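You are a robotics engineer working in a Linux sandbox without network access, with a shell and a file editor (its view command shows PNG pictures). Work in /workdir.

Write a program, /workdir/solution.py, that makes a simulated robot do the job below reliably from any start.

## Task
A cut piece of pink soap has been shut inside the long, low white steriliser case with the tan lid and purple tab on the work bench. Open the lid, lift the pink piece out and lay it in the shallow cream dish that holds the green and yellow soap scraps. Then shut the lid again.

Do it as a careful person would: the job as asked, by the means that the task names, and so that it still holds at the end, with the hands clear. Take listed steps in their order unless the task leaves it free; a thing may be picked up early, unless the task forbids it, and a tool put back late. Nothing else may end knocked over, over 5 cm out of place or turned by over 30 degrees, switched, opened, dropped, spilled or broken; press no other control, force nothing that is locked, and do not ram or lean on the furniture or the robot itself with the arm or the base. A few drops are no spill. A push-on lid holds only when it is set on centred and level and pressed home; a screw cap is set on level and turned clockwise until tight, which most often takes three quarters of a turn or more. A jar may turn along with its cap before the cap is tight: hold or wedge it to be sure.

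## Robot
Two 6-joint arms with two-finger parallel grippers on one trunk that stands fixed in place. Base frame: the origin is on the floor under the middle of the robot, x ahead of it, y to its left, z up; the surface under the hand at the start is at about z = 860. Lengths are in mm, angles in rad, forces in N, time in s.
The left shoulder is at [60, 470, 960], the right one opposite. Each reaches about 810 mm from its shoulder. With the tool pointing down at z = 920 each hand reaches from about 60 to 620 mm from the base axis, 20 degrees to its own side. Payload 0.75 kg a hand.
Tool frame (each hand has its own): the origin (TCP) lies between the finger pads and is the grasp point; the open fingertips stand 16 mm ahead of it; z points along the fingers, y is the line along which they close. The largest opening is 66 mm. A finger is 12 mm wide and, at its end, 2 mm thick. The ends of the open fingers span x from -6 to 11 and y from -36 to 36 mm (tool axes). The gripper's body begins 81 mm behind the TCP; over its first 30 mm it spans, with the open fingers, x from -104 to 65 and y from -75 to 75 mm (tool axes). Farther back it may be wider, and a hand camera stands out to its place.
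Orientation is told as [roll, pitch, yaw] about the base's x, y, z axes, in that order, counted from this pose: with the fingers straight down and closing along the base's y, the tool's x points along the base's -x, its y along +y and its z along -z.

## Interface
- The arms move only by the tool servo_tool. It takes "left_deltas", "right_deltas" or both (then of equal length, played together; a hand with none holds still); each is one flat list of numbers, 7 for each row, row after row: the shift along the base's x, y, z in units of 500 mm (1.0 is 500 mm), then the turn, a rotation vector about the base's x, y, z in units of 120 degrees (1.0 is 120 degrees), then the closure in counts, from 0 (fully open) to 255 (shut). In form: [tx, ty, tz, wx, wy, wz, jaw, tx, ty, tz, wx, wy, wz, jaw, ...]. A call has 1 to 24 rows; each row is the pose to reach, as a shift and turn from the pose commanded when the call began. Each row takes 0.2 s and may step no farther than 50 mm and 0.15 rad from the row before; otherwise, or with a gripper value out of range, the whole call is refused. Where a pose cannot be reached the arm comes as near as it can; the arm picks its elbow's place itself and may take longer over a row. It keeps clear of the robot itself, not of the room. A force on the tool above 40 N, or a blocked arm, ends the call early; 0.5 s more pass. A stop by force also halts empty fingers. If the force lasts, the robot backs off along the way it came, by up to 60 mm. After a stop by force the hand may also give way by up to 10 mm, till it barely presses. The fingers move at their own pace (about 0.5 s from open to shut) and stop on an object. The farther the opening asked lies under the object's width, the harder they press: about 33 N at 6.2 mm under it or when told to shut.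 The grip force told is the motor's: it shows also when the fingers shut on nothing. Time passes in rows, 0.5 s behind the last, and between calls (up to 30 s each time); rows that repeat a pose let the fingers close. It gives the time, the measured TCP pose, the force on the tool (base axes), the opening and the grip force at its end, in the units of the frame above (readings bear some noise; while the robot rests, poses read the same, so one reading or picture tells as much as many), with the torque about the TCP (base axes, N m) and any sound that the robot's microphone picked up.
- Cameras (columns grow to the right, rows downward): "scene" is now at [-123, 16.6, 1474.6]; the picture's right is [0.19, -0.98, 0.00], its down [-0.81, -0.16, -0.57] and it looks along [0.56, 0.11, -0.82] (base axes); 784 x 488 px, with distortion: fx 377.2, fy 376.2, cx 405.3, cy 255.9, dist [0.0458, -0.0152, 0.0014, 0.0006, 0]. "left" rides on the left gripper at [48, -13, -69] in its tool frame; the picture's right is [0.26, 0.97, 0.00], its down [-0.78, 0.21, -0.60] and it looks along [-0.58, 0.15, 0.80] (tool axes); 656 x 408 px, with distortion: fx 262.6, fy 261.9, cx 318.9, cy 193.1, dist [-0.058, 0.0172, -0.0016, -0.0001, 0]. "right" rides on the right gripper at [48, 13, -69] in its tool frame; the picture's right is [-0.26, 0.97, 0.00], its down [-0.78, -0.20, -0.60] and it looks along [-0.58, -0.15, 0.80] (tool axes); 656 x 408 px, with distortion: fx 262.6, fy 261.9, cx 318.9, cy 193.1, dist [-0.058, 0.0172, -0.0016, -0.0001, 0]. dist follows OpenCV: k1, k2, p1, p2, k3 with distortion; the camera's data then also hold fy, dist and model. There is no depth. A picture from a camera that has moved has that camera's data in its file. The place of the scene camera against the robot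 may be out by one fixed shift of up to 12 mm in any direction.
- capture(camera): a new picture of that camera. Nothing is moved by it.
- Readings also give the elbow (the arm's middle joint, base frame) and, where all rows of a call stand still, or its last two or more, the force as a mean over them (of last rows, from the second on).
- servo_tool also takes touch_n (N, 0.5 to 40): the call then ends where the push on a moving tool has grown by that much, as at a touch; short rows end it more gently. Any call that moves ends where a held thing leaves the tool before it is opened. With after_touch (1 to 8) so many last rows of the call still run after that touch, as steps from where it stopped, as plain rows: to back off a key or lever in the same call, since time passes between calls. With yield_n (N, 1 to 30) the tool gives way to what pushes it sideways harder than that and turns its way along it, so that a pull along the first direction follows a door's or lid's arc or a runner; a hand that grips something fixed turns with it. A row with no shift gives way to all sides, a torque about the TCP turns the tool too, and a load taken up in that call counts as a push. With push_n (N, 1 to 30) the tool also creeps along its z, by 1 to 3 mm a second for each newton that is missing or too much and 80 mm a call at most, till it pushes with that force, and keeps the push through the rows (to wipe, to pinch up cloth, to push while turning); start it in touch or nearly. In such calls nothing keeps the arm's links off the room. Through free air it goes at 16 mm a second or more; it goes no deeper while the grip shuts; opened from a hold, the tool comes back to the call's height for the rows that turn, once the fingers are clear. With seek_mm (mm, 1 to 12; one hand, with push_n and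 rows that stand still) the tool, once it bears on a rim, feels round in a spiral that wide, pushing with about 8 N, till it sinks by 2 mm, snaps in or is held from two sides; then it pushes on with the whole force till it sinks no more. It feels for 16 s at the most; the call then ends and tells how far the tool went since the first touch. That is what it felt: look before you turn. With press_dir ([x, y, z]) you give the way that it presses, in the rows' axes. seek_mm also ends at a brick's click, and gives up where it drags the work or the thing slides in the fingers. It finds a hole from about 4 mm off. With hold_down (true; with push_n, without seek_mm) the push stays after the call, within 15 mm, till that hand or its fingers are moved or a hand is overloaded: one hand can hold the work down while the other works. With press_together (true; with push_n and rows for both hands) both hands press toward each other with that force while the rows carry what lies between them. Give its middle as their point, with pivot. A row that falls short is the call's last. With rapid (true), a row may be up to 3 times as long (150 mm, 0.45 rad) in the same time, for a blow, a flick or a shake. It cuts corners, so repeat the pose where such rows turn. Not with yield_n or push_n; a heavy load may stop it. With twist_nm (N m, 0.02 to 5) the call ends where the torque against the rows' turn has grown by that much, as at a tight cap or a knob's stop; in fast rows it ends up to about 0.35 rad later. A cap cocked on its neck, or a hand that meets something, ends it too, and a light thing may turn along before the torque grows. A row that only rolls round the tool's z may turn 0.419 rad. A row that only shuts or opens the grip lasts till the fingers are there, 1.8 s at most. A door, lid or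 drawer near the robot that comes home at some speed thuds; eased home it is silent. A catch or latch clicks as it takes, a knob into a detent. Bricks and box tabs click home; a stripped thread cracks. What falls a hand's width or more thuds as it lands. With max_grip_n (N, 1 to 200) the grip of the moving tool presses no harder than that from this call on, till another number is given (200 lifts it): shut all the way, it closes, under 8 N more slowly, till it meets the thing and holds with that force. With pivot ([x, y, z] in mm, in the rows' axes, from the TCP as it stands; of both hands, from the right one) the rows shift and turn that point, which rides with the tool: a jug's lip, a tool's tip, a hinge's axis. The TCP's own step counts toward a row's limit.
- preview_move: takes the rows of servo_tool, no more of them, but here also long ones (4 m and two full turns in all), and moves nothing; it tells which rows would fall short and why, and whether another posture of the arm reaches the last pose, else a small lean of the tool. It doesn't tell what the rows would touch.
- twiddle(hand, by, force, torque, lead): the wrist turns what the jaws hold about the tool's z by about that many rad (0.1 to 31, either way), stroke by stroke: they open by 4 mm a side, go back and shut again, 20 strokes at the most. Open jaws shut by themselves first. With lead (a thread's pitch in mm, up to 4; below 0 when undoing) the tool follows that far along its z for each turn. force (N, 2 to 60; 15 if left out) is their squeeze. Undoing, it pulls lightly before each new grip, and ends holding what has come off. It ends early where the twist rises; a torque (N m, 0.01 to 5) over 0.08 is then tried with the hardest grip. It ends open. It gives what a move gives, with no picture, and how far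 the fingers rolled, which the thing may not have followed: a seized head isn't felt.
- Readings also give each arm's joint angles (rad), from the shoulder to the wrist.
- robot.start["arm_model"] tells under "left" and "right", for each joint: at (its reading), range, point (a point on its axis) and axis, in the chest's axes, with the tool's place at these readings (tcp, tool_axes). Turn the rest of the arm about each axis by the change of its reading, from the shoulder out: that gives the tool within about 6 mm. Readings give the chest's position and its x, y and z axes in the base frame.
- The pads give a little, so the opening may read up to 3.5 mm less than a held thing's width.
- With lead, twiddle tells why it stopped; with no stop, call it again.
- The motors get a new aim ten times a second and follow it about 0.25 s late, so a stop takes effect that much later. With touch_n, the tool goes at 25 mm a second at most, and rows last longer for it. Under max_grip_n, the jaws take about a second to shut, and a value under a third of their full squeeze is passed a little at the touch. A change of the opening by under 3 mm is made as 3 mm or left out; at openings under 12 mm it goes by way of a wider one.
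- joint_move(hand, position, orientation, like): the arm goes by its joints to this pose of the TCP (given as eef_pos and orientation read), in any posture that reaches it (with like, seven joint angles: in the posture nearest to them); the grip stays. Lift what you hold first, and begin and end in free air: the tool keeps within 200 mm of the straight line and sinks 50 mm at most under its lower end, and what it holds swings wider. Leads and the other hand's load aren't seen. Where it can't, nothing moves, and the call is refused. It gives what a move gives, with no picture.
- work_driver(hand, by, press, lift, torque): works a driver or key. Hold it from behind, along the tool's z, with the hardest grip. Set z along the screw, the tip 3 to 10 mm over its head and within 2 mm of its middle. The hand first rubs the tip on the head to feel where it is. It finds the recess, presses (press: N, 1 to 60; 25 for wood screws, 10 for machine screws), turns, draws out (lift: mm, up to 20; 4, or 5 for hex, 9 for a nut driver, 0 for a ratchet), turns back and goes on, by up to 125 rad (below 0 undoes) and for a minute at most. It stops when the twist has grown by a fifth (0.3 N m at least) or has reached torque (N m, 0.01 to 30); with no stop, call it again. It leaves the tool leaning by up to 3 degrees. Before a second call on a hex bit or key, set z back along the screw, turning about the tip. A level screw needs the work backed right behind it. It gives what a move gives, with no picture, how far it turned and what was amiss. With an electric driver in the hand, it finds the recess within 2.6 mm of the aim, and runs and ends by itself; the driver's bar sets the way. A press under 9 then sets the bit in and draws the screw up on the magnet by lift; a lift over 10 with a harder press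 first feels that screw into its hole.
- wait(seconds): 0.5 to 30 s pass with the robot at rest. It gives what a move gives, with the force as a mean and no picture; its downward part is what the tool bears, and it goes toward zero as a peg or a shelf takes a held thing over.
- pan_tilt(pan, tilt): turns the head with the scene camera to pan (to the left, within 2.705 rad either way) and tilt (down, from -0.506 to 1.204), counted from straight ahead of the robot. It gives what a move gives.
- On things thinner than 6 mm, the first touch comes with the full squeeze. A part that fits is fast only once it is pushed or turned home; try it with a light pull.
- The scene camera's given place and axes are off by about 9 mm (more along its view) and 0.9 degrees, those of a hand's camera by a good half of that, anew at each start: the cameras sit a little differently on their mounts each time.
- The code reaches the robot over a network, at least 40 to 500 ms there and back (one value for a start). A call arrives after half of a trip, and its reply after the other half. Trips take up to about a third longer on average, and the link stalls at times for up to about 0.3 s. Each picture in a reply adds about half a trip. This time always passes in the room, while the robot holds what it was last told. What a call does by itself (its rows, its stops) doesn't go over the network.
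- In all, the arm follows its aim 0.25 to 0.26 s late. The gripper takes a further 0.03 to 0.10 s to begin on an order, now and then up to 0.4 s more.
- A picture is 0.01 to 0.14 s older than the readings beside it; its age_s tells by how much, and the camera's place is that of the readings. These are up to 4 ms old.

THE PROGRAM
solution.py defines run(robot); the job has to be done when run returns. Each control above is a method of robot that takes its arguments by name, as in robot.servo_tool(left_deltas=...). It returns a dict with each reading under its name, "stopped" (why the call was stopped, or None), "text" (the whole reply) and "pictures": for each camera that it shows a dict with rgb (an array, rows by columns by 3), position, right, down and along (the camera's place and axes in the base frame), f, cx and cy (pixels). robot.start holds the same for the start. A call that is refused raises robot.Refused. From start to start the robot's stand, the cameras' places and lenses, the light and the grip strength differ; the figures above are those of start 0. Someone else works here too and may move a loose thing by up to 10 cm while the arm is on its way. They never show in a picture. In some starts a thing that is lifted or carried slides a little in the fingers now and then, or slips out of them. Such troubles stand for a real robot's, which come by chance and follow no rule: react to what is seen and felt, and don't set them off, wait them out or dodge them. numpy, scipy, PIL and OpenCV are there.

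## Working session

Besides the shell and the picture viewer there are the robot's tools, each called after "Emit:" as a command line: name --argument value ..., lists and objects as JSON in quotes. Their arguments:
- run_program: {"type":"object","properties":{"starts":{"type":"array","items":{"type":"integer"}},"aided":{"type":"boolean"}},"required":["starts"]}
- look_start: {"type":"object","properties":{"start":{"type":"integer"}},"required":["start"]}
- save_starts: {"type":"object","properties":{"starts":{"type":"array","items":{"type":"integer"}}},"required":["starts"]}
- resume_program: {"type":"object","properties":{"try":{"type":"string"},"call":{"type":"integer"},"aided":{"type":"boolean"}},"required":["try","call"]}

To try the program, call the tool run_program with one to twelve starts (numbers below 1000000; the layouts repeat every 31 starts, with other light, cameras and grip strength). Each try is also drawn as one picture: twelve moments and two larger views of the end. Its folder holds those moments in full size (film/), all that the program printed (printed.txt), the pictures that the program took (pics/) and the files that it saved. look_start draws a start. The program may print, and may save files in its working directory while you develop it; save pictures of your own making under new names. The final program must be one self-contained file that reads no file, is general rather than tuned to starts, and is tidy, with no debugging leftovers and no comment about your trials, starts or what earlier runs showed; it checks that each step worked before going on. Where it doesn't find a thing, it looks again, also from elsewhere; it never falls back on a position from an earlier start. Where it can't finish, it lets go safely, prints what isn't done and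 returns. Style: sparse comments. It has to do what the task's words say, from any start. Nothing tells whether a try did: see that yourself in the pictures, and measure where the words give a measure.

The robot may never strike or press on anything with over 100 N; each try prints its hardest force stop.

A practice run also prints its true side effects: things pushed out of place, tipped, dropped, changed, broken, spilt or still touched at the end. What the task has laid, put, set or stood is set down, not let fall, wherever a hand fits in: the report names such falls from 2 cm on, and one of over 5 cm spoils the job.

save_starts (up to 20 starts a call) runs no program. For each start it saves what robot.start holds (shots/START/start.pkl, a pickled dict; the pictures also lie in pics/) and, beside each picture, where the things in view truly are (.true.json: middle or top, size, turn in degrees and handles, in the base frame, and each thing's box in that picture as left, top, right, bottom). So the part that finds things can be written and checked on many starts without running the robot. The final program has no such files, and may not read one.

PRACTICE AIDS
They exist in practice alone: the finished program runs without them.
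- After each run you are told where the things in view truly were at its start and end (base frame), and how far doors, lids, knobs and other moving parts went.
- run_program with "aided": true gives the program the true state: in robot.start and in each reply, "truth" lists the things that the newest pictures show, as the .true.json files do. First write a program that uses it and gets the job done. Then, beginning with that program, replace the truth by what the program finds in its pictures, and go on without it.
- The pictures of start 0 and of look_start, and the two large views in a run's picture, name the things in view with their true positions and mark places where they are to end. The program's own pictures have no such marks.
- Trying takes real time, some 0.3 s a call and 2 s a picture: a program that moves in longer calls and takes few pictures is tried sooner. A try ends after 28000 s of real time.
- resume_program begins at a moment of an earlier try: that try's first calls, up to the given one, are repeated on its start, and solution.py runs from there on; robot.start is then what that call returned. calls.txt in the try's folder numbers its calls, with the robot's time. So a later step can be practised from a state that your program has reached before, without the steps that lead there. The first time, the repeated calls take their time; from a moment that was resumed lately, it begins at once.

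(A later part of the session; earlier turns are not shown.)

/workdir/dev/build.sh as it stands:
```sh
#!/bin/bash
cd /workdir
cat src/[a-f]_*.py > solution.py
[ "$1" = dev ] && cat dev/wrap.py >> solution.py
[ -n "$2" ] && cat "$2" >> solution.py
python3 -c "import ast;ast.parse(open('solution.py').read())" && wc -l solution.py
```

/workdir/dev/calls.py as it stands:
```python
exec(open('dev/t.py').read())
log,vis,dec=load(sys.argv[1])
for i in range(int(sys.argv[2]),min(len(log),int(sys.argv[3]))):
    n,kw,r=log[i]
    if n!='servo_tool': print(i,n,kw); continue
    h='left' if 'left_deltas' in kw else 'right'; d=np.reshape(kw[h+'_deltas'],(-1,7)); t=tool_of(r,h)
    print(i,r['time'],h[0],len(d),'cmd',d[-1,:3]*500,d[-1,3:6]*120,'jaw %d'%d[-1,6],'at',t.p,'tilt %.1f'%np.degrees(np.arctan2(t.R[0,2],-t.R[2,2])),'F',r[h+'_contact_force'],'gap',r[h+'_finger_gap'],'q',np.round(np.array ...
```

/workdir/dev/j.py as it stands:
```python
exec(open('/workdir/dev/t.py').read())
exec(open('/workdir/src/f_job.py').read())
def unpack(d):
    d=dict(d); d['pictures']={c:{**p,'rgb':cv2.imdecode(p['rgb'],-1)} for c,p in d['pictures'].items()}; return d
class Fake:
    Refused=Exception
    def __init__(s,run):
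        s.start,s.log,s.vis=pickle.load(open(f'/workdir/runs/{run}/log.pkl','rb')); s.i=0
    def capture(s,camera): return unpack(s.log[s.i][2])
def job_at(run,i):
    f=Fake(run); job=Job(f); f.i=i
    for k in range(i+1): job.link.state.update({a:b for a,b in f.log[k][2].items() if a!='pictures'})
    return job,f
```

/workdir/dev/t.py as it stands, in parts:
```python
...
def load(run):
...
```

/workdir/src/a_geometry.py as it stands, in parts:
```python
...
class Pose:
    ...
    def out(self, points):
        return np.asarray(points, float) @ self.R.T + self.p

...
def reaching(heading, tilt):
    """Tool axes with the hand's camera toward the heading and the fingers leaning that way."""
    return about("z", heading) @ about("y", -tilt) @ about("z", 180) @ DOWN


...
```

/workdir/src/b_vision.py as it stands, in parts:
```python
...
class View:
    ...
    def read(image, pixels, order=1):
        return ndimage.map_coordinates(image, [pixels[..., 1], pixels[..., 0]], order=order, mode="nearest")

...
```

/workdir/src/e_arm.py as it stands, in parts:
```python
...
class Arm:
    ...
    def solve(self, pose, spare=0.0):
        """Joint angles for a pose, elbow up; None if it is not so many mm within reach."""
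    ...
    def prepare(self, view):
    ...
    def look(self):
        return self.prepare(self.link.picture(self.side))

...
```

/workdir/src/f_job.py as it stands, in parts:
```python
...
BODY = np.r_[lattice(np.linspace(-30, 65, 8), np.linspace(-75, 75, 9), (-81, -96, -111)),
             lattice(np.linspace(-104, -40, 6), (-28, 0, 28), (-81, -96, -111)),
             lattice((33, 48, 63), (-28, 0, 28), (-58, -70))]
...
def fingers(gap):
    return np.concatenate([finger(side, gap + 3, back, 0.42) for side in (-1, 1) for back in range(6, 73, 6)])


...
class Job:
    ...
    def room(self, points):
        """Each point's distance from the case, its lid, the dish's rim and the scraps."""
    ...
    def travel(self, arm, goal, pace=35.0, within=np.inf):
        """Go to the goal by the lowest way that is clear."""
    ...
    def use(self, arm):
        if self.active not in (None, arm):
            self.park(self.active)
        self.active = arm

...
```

```bash
cd /workdir; grep -v fit_bar runs/011_start2/trace.txt | cut -c1-200 | head -40; python3 dev/calls.py 011_start2 15 33; ls runs/011_start2/pics | grep png | tr '\n' ' '
```

```text
[3 ]    TRUE uv steriliser lid [480.0, 100.0, 939.0] None None
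[3 ]    TRUE soap scrap dish [420.0, -170.0, 867.0] 90.0 0
[3 ]    TRUE uv steriliser box [466.0, 100.0, 897.0] -90.0 0
[3 ]   find_case Case([479.7 115.5 939.3] y1.4 t0.0 lid 0.7) [-0.3  0.2  0. ]
[3 ]   find_dish Dish([ 434.4 -157.6  863.8] y89.8 t0.0) [0.1 0.2 0. ]
[5 ]   find_case Case([464.3 102.6 928.5] y3.4 t0.0 lid -2.3) [ 4. -2.  0.]
[5 ]   find_case Case([465.5 106.8 927.2] y1.9 t0.0 lid -1.7) [ 0.7 -0.6  0. ]
[8 ]   track_tab Case([466.5 113.9 928.6] y3.4 t0.0 lid 0.0)
[10 25.2] take_tab [-0.5 -0.5 -1.2] 40.0 lean [ 4.7 -2.6 -1.8]
[16 37.6] swing_lid Case([466.5 113.9 928.6] y3.4 t0.0 lid 83.0)
[18 ]    TRUE uv steriliser lid [536.0, 106.0, 997.0] None None
[18 ]    TRUE soap scrap [488.0, 102.0, 883.0] 95.0 0
[18 ]    TRUE uv steriliser box [474.0, 101.0, 897.0] -86.0 0
[18 ]   find_case Case([473.6 106.2 922.7] y6.4 t0.0 lid 79.1) [ 0.2 -0.6  0. ]
[20 ]   find_case Case([473.3 106.4 922.7] y6.2 t0.0 lid 78.7) [ 0.3 -0.4  0. ]
[20 ] see_soap True [488.8 110.3 866.8] y6.1 t0.0
[20 ] soap_grasp [496.5 111.1 883.6] y6.1 t10.0 30.0 room 0.4 16.0
[22 48.9] TEXT stopped in row 8 (left hand): the force on the tool passed its limit at 40 N (the readings are from after the stop); the commanded pose is now the measured one ['heard: thud', 'stops so
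[23 50.1] TEXT None ['stops so far: 1, the hardest at 40 N']
[24 51.5] TEXT None ['stops so far: 1, the hardest at 40 N']
[25 52.9] TEXT None ['stops so far: 1, the hardest at 40 N']
[26 54.1] TEXT None ['stops so far: 1, the hardest at 40 N']
[27 ]    TRUE uv steriliser lid [563.0, 107.0, 939.0] None None
[27 ]    TRUE uv steriliser box [550.0, 107.0, 897.0] -90.0 0
[27 ]   find_case Case([551.8 114.2 927.9] y2.1 t0.0 lid 1.0) [-0.6 -0.8  0. ]
[28 58.8] TEXT None ['stops so far: 1, the hardest at 40 N']
[29 ]   find_case Case([541.3 111.3 937. ] y0.9 t0.0 lid 0.3) [-0.2  0.1  0. ]
[29 ]   find_dish Dish([ 411.7 -164.2  862.3] y89.9 t0.0) [0.  0.1 0. ]
[30 61.7] TEXT None ['stops so far: 1, the hardest at 40 N']
[31 62.9] TEXT None ['stops so far: 1, the hardest at 40 N']
[32 64.1] TEXT None ['stops so far: 1, the hardest at 40 N']
[33 65.7] TEXT None ['stops so far: 1, the hardest at 40 N']
15 37.6 l 5 cmd [-15.1   0.2  49.8] [-1.1 -1.7 -0.2] jaw 0 at [ 538.   125.2 1083.4] tilt 27.0 F [-12.5, 10.6, -12.3] gap 65.9 q [ 723  689  515 1564] 
16 39.3 l 4 cmd [-36.2  -7.8  10. ] [ 0.4 -5.6 -0.5] jaw 0 at [ 503.   115.7 1088.7] tilt 31.6 F [23.6, -23.1, 11.2] gap 65.9 q [ 808  499  857 1393] 
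17 capture {'camera': 'left'}
18 41.7 l 2 cmd [  8.7  -9.  -16.2] [0.3 0.6 3.3] jaw 0 at [ 507.1  110.8 1091.2] tilt 32.5 F [-19.3, 22.6, -13.6] gap 65.9 q [ 815  532  798 1415] 
19 capture {'camera': 'left'}
20 46.7 l 2 cmd [0. 0. 0.] [0. 0. 0.] jaw 61 at [ 506.9  109.9 1091. ] tilt 32.6 F [-7.6, 10.0, -4.6] gap 50.0 q [ 819  539  787 1424] 
21 48.9 l 8 cmd [ -14.6    4.8 -164.3] [-1.5 15.8 -1.2] jaw 61 at [491.5  97.8 977.6] tilt 21.8 F [-1.7, 1.8, -8.5] gap 50.0 q [ 794  565 1068 1218] stopped in row 8 (left hand): the force on the tool passed its limit at 40 N (the readings are from after the stop); the commanded pose is now the measured one
22 50.1 l 2 cmd [0. 0. 0.] [0. 0. 0.] jaw 27 at [492.5  97.2 983.4] tilt 22.4 F [13.3, -13.1, -0.7] gap 59.0 q [ 796  557 1066 1213] 
23 51.5 l 4 cmd [-19.1  -1.6  59.4] [-1.3 -1.6  0.1] jaw 27 at [ 476.5   93.7 1038.1] tilt 23.6 F [-1.0, 1.7, -10.3] gap 59.0 q [ 824  503  979 1333] 
24 52.9 l 3 cmd [36.8 16.1 34.7] [ 4.9 -7.5  2.8] jaw 27 at [ 507.4  109.1 1095.9] tilt 32.8 F [-20.9, 21.7, -14.2] gap 59.0 q [ 817  539  771 1428] 
25 54.1 l 2 cmd [0. 0. 0.] [0. 0. 0.] jaw 0 at [ 508.4  109.1 1096.5] tilt 32.9 F [-8.9, 9.4, -5.7] gap 65.9 q [ 817  546  759 1433] 
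26 capture {'camera': 'left'}
27 58.8 l 15 cmd [-234.6  311.    38.2] [-14.3  34.2  30.7] jaw 0 at [ 281.9  421.2 1141.2] tilt -0.5 F [13.1, -3.3, 9.5] gap 65.9 q [ 148 -403 1700 1840] 
28 capture {'camera': 'scene'}
29 61.7 l 5 cmd [ 5.3 -2.6 41.3] [ 0.3  1.6 -0.1] jaw 0 at [ 280.3  421.  1182. ] tilt -1.7 F [-9.8, 2.4, -14.5] gap 65.9 q [ 143 -349 1513 1995] 
30 62.9 l 3 cmd [ 0.4 -1.2 23.6] [-0.2  0.6 -0.1] jaw 0 at [ 279.7  419.2 1206. ] tilt -2.5 F [-10.4, -0.7, -16.4] gap 65.9 q [ 148 -307 1389 2087] 
31 64.1 l 2 cmd [ 0.  -0.9  9. ] [-0.2  0.8 -0.2] jaw 0 at [ 280.6  418.1 1215.5] tilt -3.2 F [-10.6, 1.4, -15.9] gap 65.9 q [ 150 -283 1332 2129] 
32 65.7 l 4 cmd [ -6.7   3.3 -92.4] [ 0.1 -1.7 -0.5] jaw 0 at [ 277.1  421.4 1121.3] tilt -2.6 F [12.2, -2.5, 10.4] gap 65.9 q [ 138 -410 1775 1810] 
000_left.png 000_right.png 000_scene.png 004_scene.png 006_left.png 010_left.png 023_left.png 026_left.png 035_left.png 038_scene.png 
```

View /workdir/runs/011_start2/film.png

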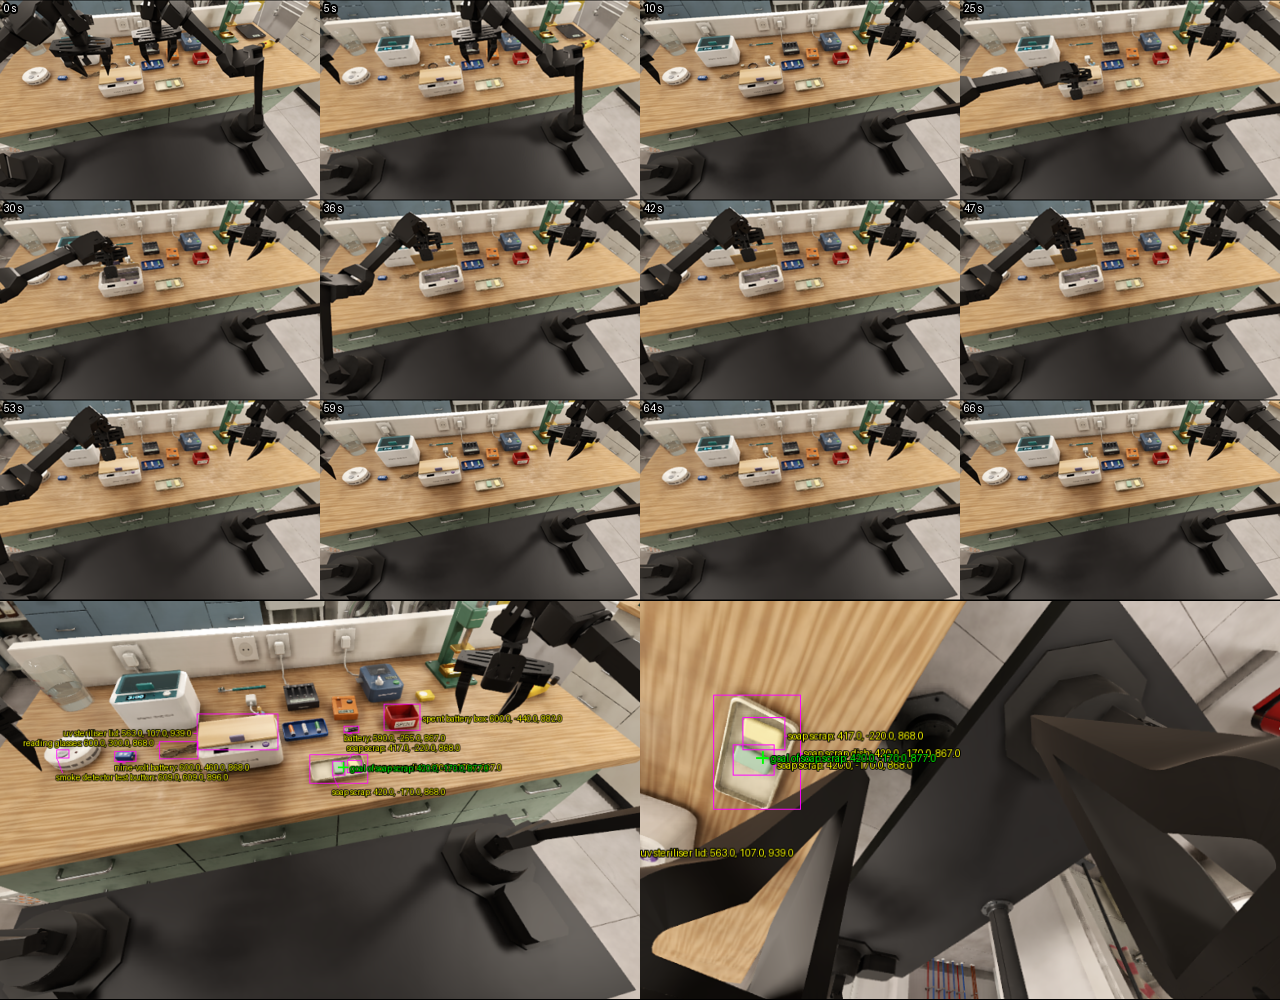

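```bash
cd /workdir; cat > dev/t9.py <<'EOF'
exec(open('dev/j.py').read())
log,vis,dec=load('011_start2')
for t in log[4][2]['truth']: print(t)
EOF
python3 dev/t9.py | cut -c1-260; cat dev/ba1.py | head -60
```

```text
{'name': 'uv steriliser lid', 'centre': [480.0, 100.0, 939.0], 'handles': [[429.0, 100.0, 955.0]], 'moves': 'turns', 'axis': [0.0, 1.0, 0.0], 'pivot': [540.0, 100.0, 938.0], 'now': -0.0, 'shut_open': [0.0, 105.0]}
{'name': 'soap scrap dish', 'centre': [420.0, -170.0, 867.0], 'size': [170.0, 80.0, 14.0], 'yaw': 90.0, 'tilt': 0, 'foot_top_z': [860.0, 874.0]}
{'name': 'uv steriliser start button', 'centre': [407.0, 25.0, 934.0], 'handles': [[407.0, 25.0, 938.0]], 'moves': 'slides', 'axis': [0.0, 0.0, -1.0], 'now': -0.0, 'shut_open': [0.0, 3.0]}
{'name': 'uv steriliser box', 'centre': [466.0, 100.0, 897.0], 'size': [235.0, 150.0, 74.0], 'yaw': -90.0, 'tilt': 0, 'foot_top_z': [860.0, 934.0]}
{'name': 'uv steriliser box cord', 'centre': [580.0, 75.0, 877.0], 'corners': [[542.0, 160.0, 884.0], [587.0, 29.0, 883.0], [660.0, 60.0, 893.0], [542.0, 160.0, 884.0]], 'top_z': 893.0}
{'name': 'uv steriliser box plug', 'centre': [690.0, 60.0, 881.0], 'size': [36.0, 40.0, 43.0], 'yaw': -89.0, 'tilt': 1, 'foot_top_z': [860.0, 903.0]}
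{'name': 'baby soother', 'centre': [660.0, 35.0, 878.0], 'size': [44.0, 32.0, 36.0], 'yaw': 110.0, 'tilt': 0, 'foot_top_z': [860.0, 896.0]}
{'name': 'link bracelet', 'centre': [660.0, 165.0, 865.0], 'size': [64.0, 64.0, 11.0], 'yaw': 90.0, 'tilt': 0, 'foot_top_z': [860.0, 871.0]}
{'name': 'rechargeable battery', 'centre': [620.0, -55.0, 870.0], 'size': [50.0, 13.0, 13.0], 'yaw': -174.0, 'tilt': 0, 'foot_top_z': [863.0, 876.0]}
{'name': 'furred tap aerator', 'centre': [675.0, 230.0, 866.0], 'size': [24.0, 24.0, 13.0], 'yaw': 90.0, 'tilt': 0, 'foot_top_z': [860.0, 873.0]}
{'name': 'ultrasonic cleaner start button', 'centre': [725.0, 302.0, 980.0], 'handles': [[725.0, 302.0, 983.0]], 'moves': 'slides', 'axis': [0.0, 0.0, -1.0], 'now': -0.0, 'shut_open': [0.0, 3.0]}
{'name': 'reading glasses', 'centre': [600.0, 300.0, 868.0], 'size': [131.0, 39.0, 18.0], 'yaw': 98.0, 'tilt': 0, 'foot_top_z': [859.0, 877.0]}
{'name': 'rechargeable battery', 'centre': [620.0, -100.0, 870.0], 'size': [50.0, 13.0, 13.0], 'yaw': -177.0, 'tilt': 0, 'foot_top_z': [863.0, 876.0]}
{'name': 'battery tray', 'centre': [620.0, -100.0, 868.0], 'size': [150.0, 85.0, 16.0], 'yaw': -90.0, 'tilt': 0, 'foot_top_z': [860.0, 876.0]}
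{'name': 'rechargeable battery', 'centre': [620.0, -145.0, 870.0], 'size': [50.0, 13.0, 13.0], 'yaw': -180.0, 'tilt': 0, 'foot_top_z': [863.0, 876.0]}
{'name': 'soap scrap', 'centre': [417.0, -220.0, 868.0], 'size': [30.0, 48.0, 11.0], 'yaw': -85.0, 'tilt': 0, 'foot_top_z': [863.0, 874.0]}
import sys; sys.path.insert(0,'dev')
from base import *
import json
from scipy.optimize import least_squares
from scipy import ndimage as ndi
from PIL import Image
exec(open('dev/ba0.py').read().split("obs={")[0].split("from scipy.optimize import least_squares")[1])
O=np.array([416,100,934.])
def rbox(c,h,r,n=4):
    a=np.linspace(0,np.pi/2,n); d=np.array([(np.cos(u)*np.cos(v),np.sin(u)*np.cos(v),np.sin(v)) for u in a for v in a])
    return np.concatenate([np.array(c)+(np.array(h)-r+r*d)*np.array([i,j,k]) for i in(-1,1) for j in(-1,1) for k in(-1,1)])
def disc(c,r,z0,z1):
    a=np.linspace(0,2*np.pi,32,endpoint=False); return np.concatenate([np.c_[c[0]+r*np.cos(a),c[1]+r*np.sin(a),0*a+z] for z in (z0,z1)])
def rprism(hx,hy,r,z0,z1,ch):
    a=np.linspace(0,np.pi/2,9); out=[]
    for z,e in((z0,ch),(z0+ch,0),(z1-ch,0),(z1,ch)):
        for i in(-1,1):
            for j in(-1,1): out.append(np.c_[i*(hx-r+(r-e)*np.cos(a)),j*(hy-r+(r-e)*np.sin(a)),0*a+z])
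    return np.concatenate(out)
P0=dict(dx=-59,dy=48,dw=20,dh=9,dz=.3,lx=-59,ly=-36,lr=4,br=11,bx=-59,by=-75,bz=4,lf=-46,lb=74,lw=113,l0=1,l1=9,lrr=3,tx=-37,th=5,tw=18,t1=27,tr=3,cr=25,ch=2,hx=75,hy=117.5)
PRI=dict(bx=.3,by=.3,bz=.3,tx=.3,hx=.1,hy=.1,dz=.5,ch=1)
names=list(P0)
def parts(m):
    return dict(disp=np.array([[m['dx']+i*m['dh'],m['dy']+j*m['dw'],m['dz']] for i in(-1,1) for j in(-1,1)]),
      led=disc((m['lx'],m['ly']),m['lr'],0,m['dz']),but=disc((m['bx'],m['by']),m['br'],0,m['bz']),
      lid=rbox([(m['lf']+m['lb'])/2,0,(m['l0']+m['l1'])/2],[(m['lb']-m['lf'])/2,m['lw'],(m['l1']-m['l0'])/2],m['lrr']),
      tab=rbox([m['tx'],0,(m['t1']+m['l1'])/2],[m['th'],m['tw'],(m['t1']-m['l1'])/2],m['tr']),
      body=rprism(m['hx'],m['hy'],m['cr'],-74,0,m['ch']))
files=[f'runs/003_start0/pics/{k}_left' for k in ('005','008','012','016','020','023','000')]
D=[[-3,-4,0,1.5,-.5,.2],[-.5,-3.7,.6,1.46,.35,.09],[-.2,-2.5,1.2,.77,.81,.45],[-2.1,-1.8,-1.5,.32,-.41,.37],[0,-3,0,1.5,.3,0],[0,-3,0,1.5,.3,0],[0,-3,0,1.5,.3,0]]
D=np.array(D,float); D[:,3:]=np.radians(D[:,3:])
cams=[cam(f+'.json') for f in files]; ims=[np.asarray(Image.open(f+'.png').convert('RGB')).astype(np.float32) for f in files]
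def chans(im):
    s=im.sum(2)+30; R,G,B=im.transpose(2,0,1)
    fing=ndi.binary_opening(im.max(2)<75,iterations=2); l,n=ndi.label(fing); keep=np.unique(np.r_[l[-1],l[:,0],l[:,-1]]); fing=ndi.binary_dilation(np.isin(l,keep[keep>0]),iterations=4)
    return dict(disp=-s/700,led=-s/700,but=-G/200,lid=(R-B)/s*5,tab=(B-R)/s*3-G/400,body=(B-R)/s*5),fing
CH=[chans(i) for i in ims]
m=np.array([P0[n] for n in names],float)
def pr(i,D,V): j,C,R=cams[i]; return proj(j,C+D[i,:3],rv(D[i,3:])@R,V+O)
for it,rng in enumerate([12,10,8,6,4,3,3,2]):
    PP=parts(dict(zip(names,m))); M=[]
    for i in range(len(files)):
        hulls={n:cv2.convexHull(pr(i,D,V).astype(np.float32),returnPoints=False)[:,0] for n,V in PP.items()}
        for n,V in PP.items():
            uv=pr(i,D,V); h=hulls[n]; cen=uv[h].mean(0); rows=[]
            for a,b in zip(h,np.roll(h,-1)):
                L=np.linalg.norm(uv[a]-uv[b]); k=max(1,int(L/4))
                if L<.2: continue
                for t in (np.arange(k)+.5)/k: rows.append((a,b,t))
            a,b,t=[np.array(x) for x in zip(*rows)]; X=V[a]*(1-t[:,None])+V[b]*t[:,None]; p=pr(i,D,X); tg=pr(i,D,X+(V[b]-V[a])*.01)-p; tg/=np.linalg.norm(tg,axis=1)[:,None]; nr=np.c_[tg[:,1],-tg[:,0]]; nr*=np.sign(((p-cen)*nr).sum(1))[:,None]
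            ok=(p[:,0]>5)&(p[:,0]<650)&(p[:,1]>4)&(p[:,1]<400)
            ok[ok]&=~CH[i][1][p[ok,1].astype(int),p[ok,0].astype(int)]
            def inside(o,mg): 
                H=pr(i,D,PP[o])[hulls[o]].astype(np.float32); return np.array([cv2.pointPolygonTest(H,(float(x),float(y)),True)>-mg for x,y in p])
            if n=='body': ok&=~inside('lid',5)&(X[:,0]<-46)&(X[:,2]>-60)
            if n=='lid': ok&=~inside('tab',3)
            s=np.arange(-rng,rng+.1,.25); Q=p[:,None]+nr[:,None]*s[None,:,None]
            if n=='lid':
                pf=np.stack([ndi.map_coordinates(ims[i][...,c],[Q[...,1],Q[...,0]],order=1) for c in range(3)],-1); g=np.linalg.norm(ndi.gaussian_filter1d(pf,3,axis=1,order=1),axis=2)/200
                g2=-ndi.gaussian_filter1d(ndi.map_coordinates(CH[i][0][n],[Q[...,1],Q[...,0]],order=1),3,axis=1,order=1); g=np.where((X[:,0]<-42)[:,None],g2,g)
```

```bash
cd /workdir; cat > dev/x2.py <<'EOF'


def _run(robot):
    job = Job(robot); job.prepare()
    rng = np.random.default_rng(1)
    for arm, box in zip(job.arms, (((-110, -90), (40, 60)), ((-150, -330), (0, -110)))):
        job.use(arm); n = 0
        while n < 16:
            xy = job.case.pose.p[:2] + rng.uniform(*box)
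            pose = Pose(np.r_[xy, rng.uniform(990 if arm.sign > 0 else 960, 1120)], reaching(rng.uniform(-25, 25), rng.uniform(8, 42)))
            if arm.solve(pose, 8) is None or job.room(pose.out(np.r_[BODY, fingers(66)])).min() < 35: continue
            job.travel(arm, pose); arm.look(); n += 1
EOF
dev/build.sh dev dev/x2.py
```

```text
1341 solution.py
```

Emit:
run_program --starts '[2,1,3,4]' --aided true

```text
start 2: the program ran to its end; ended at 82 s after 68 calls; force stops 0; side effects: none; picture: runs/012_start2/film.png
truly, at the start (base frame, mm): uv steriliser lid middle [480.0, 100.0, 939.0], turned to -0.0 degrees (shut 0.0, open 105.0); soap scrap dish middle [420.0, -170.0, 867.0], turned 90.0 degrees; uv steriliser start button middle [407.0, 25.0, 934.0], slid to -0.0 (shut 0.0, open 3.0); uv steriliser box middle [466.0, 100.0, 897.0], turned -90.0 degrees; soap scrap middle [420.0, -170.0, 868.0], turned -93.0 degrees; soap scrap middle [417.0, -220.0, 868.0], turned -85.0 degrees; uv steriliser box cord middle [580.0, 75.0, 877.0]; rechargeable battery middle [620.0, -100.0, 870.0], turned -177.0 degrees; rechargeable battery middle [620.0, -55.0, 870.0], turned -174.0 degrees; rechargeable battery middle [620.0, -145.0, 870.0], turned -180.0 degrees; battery tray middle [620.0, -100.0, 868.0], turned -90.0 degrees
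truly, at the end (base frame, mm): uv steriliser lid middle [480.0, 100.0, 939.0], turned to -0.0 degrees (shut 0.0, open 105.0); soap scrap dish middle [420.0, -170.0, 867.0], turned 90.0 degrees; uv steriliser start button middle [407.0, 25.0, 934.0], slid to -0.0 (shut 0.0, open 3.0); uv steriliser box middle [466.0, 100.0, 897.0], turned -90.0 degrees; soap scrap middle [420.0, -170.0, 868.0], turned -93.0 degrees; uv steriliser box cord middle [580.0, 75.0, 877.0]; soap scrap middle [417.0, -220.0, 868.0], turned -85.0 degrees; rechargeable battery middle [620.0, -55.0, 870.0], turned -174.0 degrees; rechargeable battery middle [620.0, -100.0, 870.0], turned -177.0 degrees; battery tray middle [620.0, -100.0, 868.0], turned -90.0 degrees; rechargeable battery middle [620.0, -145.0, 870.0], turned -180.0 degrees; baby soother middle [660.0, 35.0, 878.0], turned 110.0 degrees; bench inner left top drawer middle [475.0, 90.0, 706.0], slid to 0.0 (shut 0.0, open 347.0); uv steriliser box plug middle [690.0, 60.0, 881.0], turned -89.0 degrees; link bracelet middle [660.0, 165.0, 865.0], turned 90.0 degrees; battery middle [590.0, -255.0, 867.0], turned 95.0 degrees
truly, parts that move: uv steriliser lid turns from 0 (shut) to 105 (open) degrees: -0 at the start, -0 to -0 on the way, -0 at the end; uv steriliser start button slides from 0 (shut) to 3 (open) mm: -0 at the start, -0 to -0 on the way, -0 at the end; smoke detector test button slides from 0 (shut) to 3 (open) mm: -0 at the start, -0 to -0 on the way, -0 at the end; ultrasonic cleaner start button slides from 0 (shut) to 3 (open) mm: -0 at the start, -0 to -0 on the way, -0 at the end; bench inner left top drawer slides from 0 (shut) to 347 (open) mm: 0 at the start, 0 to 0 on the way, 0 at the end; bench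 inner right top drawer slides from 0 (shut) to 347 (open) mm: 0 at the start, 0 to 0 on the way, 0 at the end; battery test button slides from 0 (shut) to 3 (open) mm: -0 at the start, -0 to -0 on the way, -0 at the end

start 1: the program ran to its end; ended at 96 s after 68 calls; force stops 0; side effects: none; picture: runs/012_start1/film.png
truly, at the start (base frame, mm): uv steriliser lid middle [430.0, 50.0, 939.0], turned to -0.0 degrees (shut 0.0, open 105.0); soap scrap dish middle [370.0, -220.0, 867.0], turned 90.0 degrees; uv steriliser start button middle [357.0, -25.0, 934.0], slid to -0.0 (shut 0.0, open 3.0); uv steriliser box middle [416.0, 50.0, 897.0], turned -90.0 degrees; soap scrap middle [370.0, -220.0, 868.0], turned -93.0 degrees; soap scrap middle [367.0, -270.0, 868.0], turned -85.0 degrees; uv steriliser box cord middle [530.0, 25.0, 877.0]; rechargeable battery middle [570.0, -150.0, 870.0], turned -177.0 degrees; rechargeable battery middle [570.0, -105.0, 870.0], turned -174.0 degrees; reading glasses middle [550.0, 250.0, 868.0], turned 98.0 degrees; battery tray middle [570.0, -150.0, 868.0], turned -90.0 degrees; rechargeable battery middle [570.0, -195.0, 870.0], turned -180.0 degrees; battery middle [540.0, -305.0, 867.0], turned 95.0 degrees; link bracelet middle [610.0, 115.0, 865.0], turned 90.0 degrees
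truly, at the end (base frame, mm): uv steriliser lid middle [430.0, 50.0, 939.0], turned to -0.0 degrees (shut 0.0, open 105.0); soap scrap dish middle [370.0, -220.0, 867.0], turned 90.0 degrees; uv steriliser start button middle [357.0, -25.0, 934.0], slid to -0.0 (shut 0.0, open 3.0); soap scrap middle [370.0, -220.0, 868.0], turned -93.0 degrees; soap scrap middle [367.0, -270.0, 868.0], turned -85.0 degrees; uv steriliser box middle [416.0, 50.0, 897.0], turned -90.0 degrees; rechargeable battery middle [570.0, -150.0, 870.0], turned -177.0 degrees; rechargeable battery middle [570.0, -105.0, 870.0], turned -174.0 degrees; battery tray middle [570.0, -150.0, 868.0], turned -90.0 degrees; rechargeable battery middle [570.0, -195.0, 870.0], turned -180.0 degrees; uv steriliser box cord middle [530.0, 25.0, 877.0]; battery middle [540.0, -305.0, 867.0], turned 95.0 degrees; baby soother middle [610.0, -15.0, 878.0], turned 110.0 degrees; uv steriliser box plug middle [640.0, 10.0, 881.0], turned -89.0 degrees; nine-volt battery middle [550.0, 410.0, 868.0], turned -100.0 degrees; battery tester middle [650.0, -310.0, 875.0], turned -98.0 degrees
truly, parts that move: uv steriliser lid turns from 0 (shut) to 105 (open) degrees: -0 at the start, -0 to -0 on the way, -0 at the end; uv steriliser start button slides from 0 (shut) to 3 (open) mm: -0 at the start, -0 to -0 on the way, -0 at the end; smoke detector test button slides from 0 (shut) to 3 (open) mm: -0 at the start, -0 to -0 on the way, -0 at the end; smoke detector battery flap turns from 0 (shut) to 110 (open) degrees: -0 at the start, -0 to -0 on the way, -0 at the end; bench inner right top drawer slides from 0 (shut) to 347 (open) mm: 0 at the start, 0 to 0 on the way, 0 at the end; bench inner left top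 drawer slides from 0 (shut) to 347 (open) mm: 0 at the start, 0 to 0 on the way, 0 at the end; ultrasonic cleaner start button slides from 0 (shut) to 3 (open) mm: -0 at the start, -0 to -0 on the way, -0 at the end; battery test button slides from 0 (shut) to 3 (open) mm: -0 at the start, -0 to -0 on the way, -0 at the end

start 3: the program ran to its end; ended at 90 s after 68 calls; force stops 0; side effects: none; picture: runs/012_start3/film.png
truly, at the start (base frame, mm): uv steriliser lid middle [430.0, 100.0, 939.0], turned to -0.0 degrees (shut 0.0, open 105.0); soap scrap dish middle [370.0, -170.0, 867.0], turned 90.0 degrees; uv steriliser start button middle [357.0, 25.0, 934.0], slid to -0.0 (shut 0.0, open 3.0); uv steriliser box middle [416.0, 100.0, 897.0], turned -90.0 degrees; soap scrap middle [370.0, -170.0, 868.0], turned -93.0 degrees; soap scrap middle [367.0, -220.0, 868.0], turned -85.0 degrees; uv steriliser box cord middle [530.0, 75.0, 877.0]; rechargeable battery middle [570.0, -100.0, 870.0], turned -177.0 degrees; rechargeable battery middle [570.0, -55.0, 870.0], turned -174.0 degrees; rechargeable battery middle [570.0, -145.0, 870.0], turned -180.0 degrees; battery tray middle [570.0, -100.0, 868.0], turned -90.0 degrees; battery middle [540.0, -255.0, 867.0], turned 95.0 degrees; reading glasses middle [550.0, 300.0, 868.0], turned 98.0 degrees
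truly, at the end (base frame, mm): uv steriliser lid middle [430.0, 100.0, 939.0], turned to -0.0 degrees (shut 0.0, open 105.0); soap scrap dish middle [370.0, -170.0, 867.0], turned 90.0 degrees; uv steriliser start button middle [357.0, 25.0, 934.0], slid to -0.0 (shut 0.0, open 3.0); soap scrap middle [370.0, -170.0, 868.0], turned -93.0 degrees; soap scrap middle [367.0, -220.0, 868.0], turned -85.0 degrees; uv steriliser box middle [416.0, 100.0, 897.0], turned -90.0 degrees; rechargeable battery middle [570.0, -145.0, 870.0], turned -180.0 degrees; battery middle [540.0, -255.0, 867.0], turned 95.0 degrees; rechargeable battery middle [570.0, -100.0, 870.0], turned -177.0 degrees; battery tray middle [570.0, -100.0, 868.0], turned -90.0 degrees; rechargeable battery middle [570.0, -55.0, 870.0], turned -174.0 degrees; nine-volt battery middle [550.0, 460.0, 868.0], turned -100.0 degrees; uv steriliser box cord middle [530.0, 75.0, 877.0]; reading glasses middle [550.0, 300.0, 868.0], turned 98.0 degrees; smoke detector test button middle [559.0, 609.0, 896.0], slid to -0.0 (shut 0.0, open 3.0); baby soother middle [610.0, 35.0, 878.0], turned 110.0 degrees
truly, parts that move: uv steriliser lid turns from 0 (shut) to 105 (open) degrees: -0 at the start, -0 to -0 on the way, -0 at the end; uv steriliser start button slides from 0 (shut) to 3 (open) mm: -0 at the start, -0 to -0 on the way, -0 at the end; smoke detector test button slides from 0 (shut) to 3 (open) mm: -0 at the start, -0 to -0 on the way, -0 at the end; smoke detector battery flap turns from 0 (shut) to 110 (open) degrees: -0 at the start, -0 to -0 on the way, -0 at the end; ultrasonic cleaner start button slides from 0 (shut) to 3 (open) mm: -0 at the start, -0 to -0 on the way, -0 at the end;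 bench inner right top drawer slides from 0 (shut) to 347 (open) mm: 0 at the start, 0 to 0 on the way, 0 at the end; bench inner left top drawer slides from 0 (shut) to 347 (open) mm: 0 at the start, 0 to 0 on the way, 0 at the end; battery test button slides from 0 (shut) to 3 (open) mm: -0 at the start, -0 to -0 on the way, -0 at the end

start 4: the program ran to its end; ended at 106 s after 68 calls; force stops 0; side effects: none; picture: runs/012_start4/film.png
truly, at the start (base frame, mm): uv steriliser lid middle [430.0, 50.0, 939.0], turned to -0.0 degrees (shut 0.0, open 105.0); soap scrap dish middle [370.0, -220.0, 867.0], turned 90.0 degrees; uv steriliser start button middle [357.0, -25.0, 934.0], slid to -0.0 (shut 0.0, open 3.0); uv steriliser box middle [416.0, 50.0, 897.0], turned -90.0 degrees; soap scrap middle [370.0, -220.0, 868.0], turned -93.0 degrees; soap scrap middle [367.0, -270.0, 868.0], turned -85.0 degrees; uv steriliser box cord middle [530.0, 25.0, 877.0]; rechargeable battery middle [570.0, -105.0, 870.0], turned -174.0 degrees; rechargeable battery middle [570.0, -150.0, 870.0], turned -177.0 degrees; battery tray middle [570.0, -150.0, 868.0], turned -90.0 degrees; rechargeable battery middle [570.0, -195.0, 870.0], turned -180.0 degrees; reading glasses middle [550.0, 250.0, 868.0], turned 98.0 degrees; battery middle [540.0, -305.0, 867.0], turned 95.0 degrees; link bracelet middle [610.0, 115.0, 865.0], turned 90.0 degrees
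truly, at the end (base frame, mm): uv steriliser lid middle [430.0, 50.0, 939.0], turned to -0.0 degrees (shut 0.0, open 105.0); soap scrap dish middle [370.0, -220.0, 867.0], turned 90.0 degrees; soap scrap middle [370.0, -220.0, 868.0], turned -93.0 degrees; uv steriliser start button middle [357.0, -25.0, 934.0], slid to -0.0 (shut 0.0, open 3.0); soap scrap middle [367.0, -270.0, 868.0], turned -85.0 degrees; uv steriliser box middle [416.0, 50.0, 897.0], turned -90.0 degrees; rechargeable battery middle [570.0, -150.0, 870.0], turned -177.0 degrees; rechargeable battery middle [570.0, -195.0, 870.0], turned -180.0 degrees; battery tray middle [570.0, -150.0, 868.0], turned -90.0 degrees; rechargeable battery middle [570.0, -105.0, 870.0], turned -174.0 degrees; battery middle [540.0, -305.0, 867.0], turned 95.0 degrees; uv steriliser box cord middle [530.0, 25.0, 877.0]; baby soother middle [610.0, -15.0, 878.0], turned 110.0 degrees; uv steriliser box plug middle [640.0, 10.0, 881.0], turned -89.0 degrees; battery tester middle [650.0, -310.0, 875.0], turned -98.0 degrees; bench inner left top drawer middle [425.0, 40.0, 706.0], slid to 0.0 (shut 0.0, open 347.0)
truly, parts that move: uv steriliser lid turns from 0 (shut) to 105 (open) degrees: -0 at the start, -0 to -0 on the way, -0 at the end; uv steriliser start button slides from 0 (shut) to 3 (open) mm: -0 at the start, -0 to -0 on the way, -0 at the end; smoke detector test button slides from 0 (shut) to 3 (open) mm: -0 at the start, -0 to -0 on the way, -0 at the end; smoke detector battery flap turns from 0 (shut) to 110 (open) degrees: -0 at the start, -0 to -0 on the way, -0 at the end; bench inner right top drawer slides from 0 (shut) to 347 (open) mm: 0 at the start, 0 to 0 on the way, 0 at the end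; bench inner left top drawer slides from 0 (shut) to 347 (open) mm: 0 at the start, 0 to 0 on the way, 0 at the end; ultrasonic cleaner start button slides from 0 (shut) to 3 (open) mm: -0 at the start, -0 to -0 on the way, -0 at the end; battery test button slides from 0 (shut) to 3 (open) mm: -0 at the start, -0 to -0 on the way, -0 at the end
```

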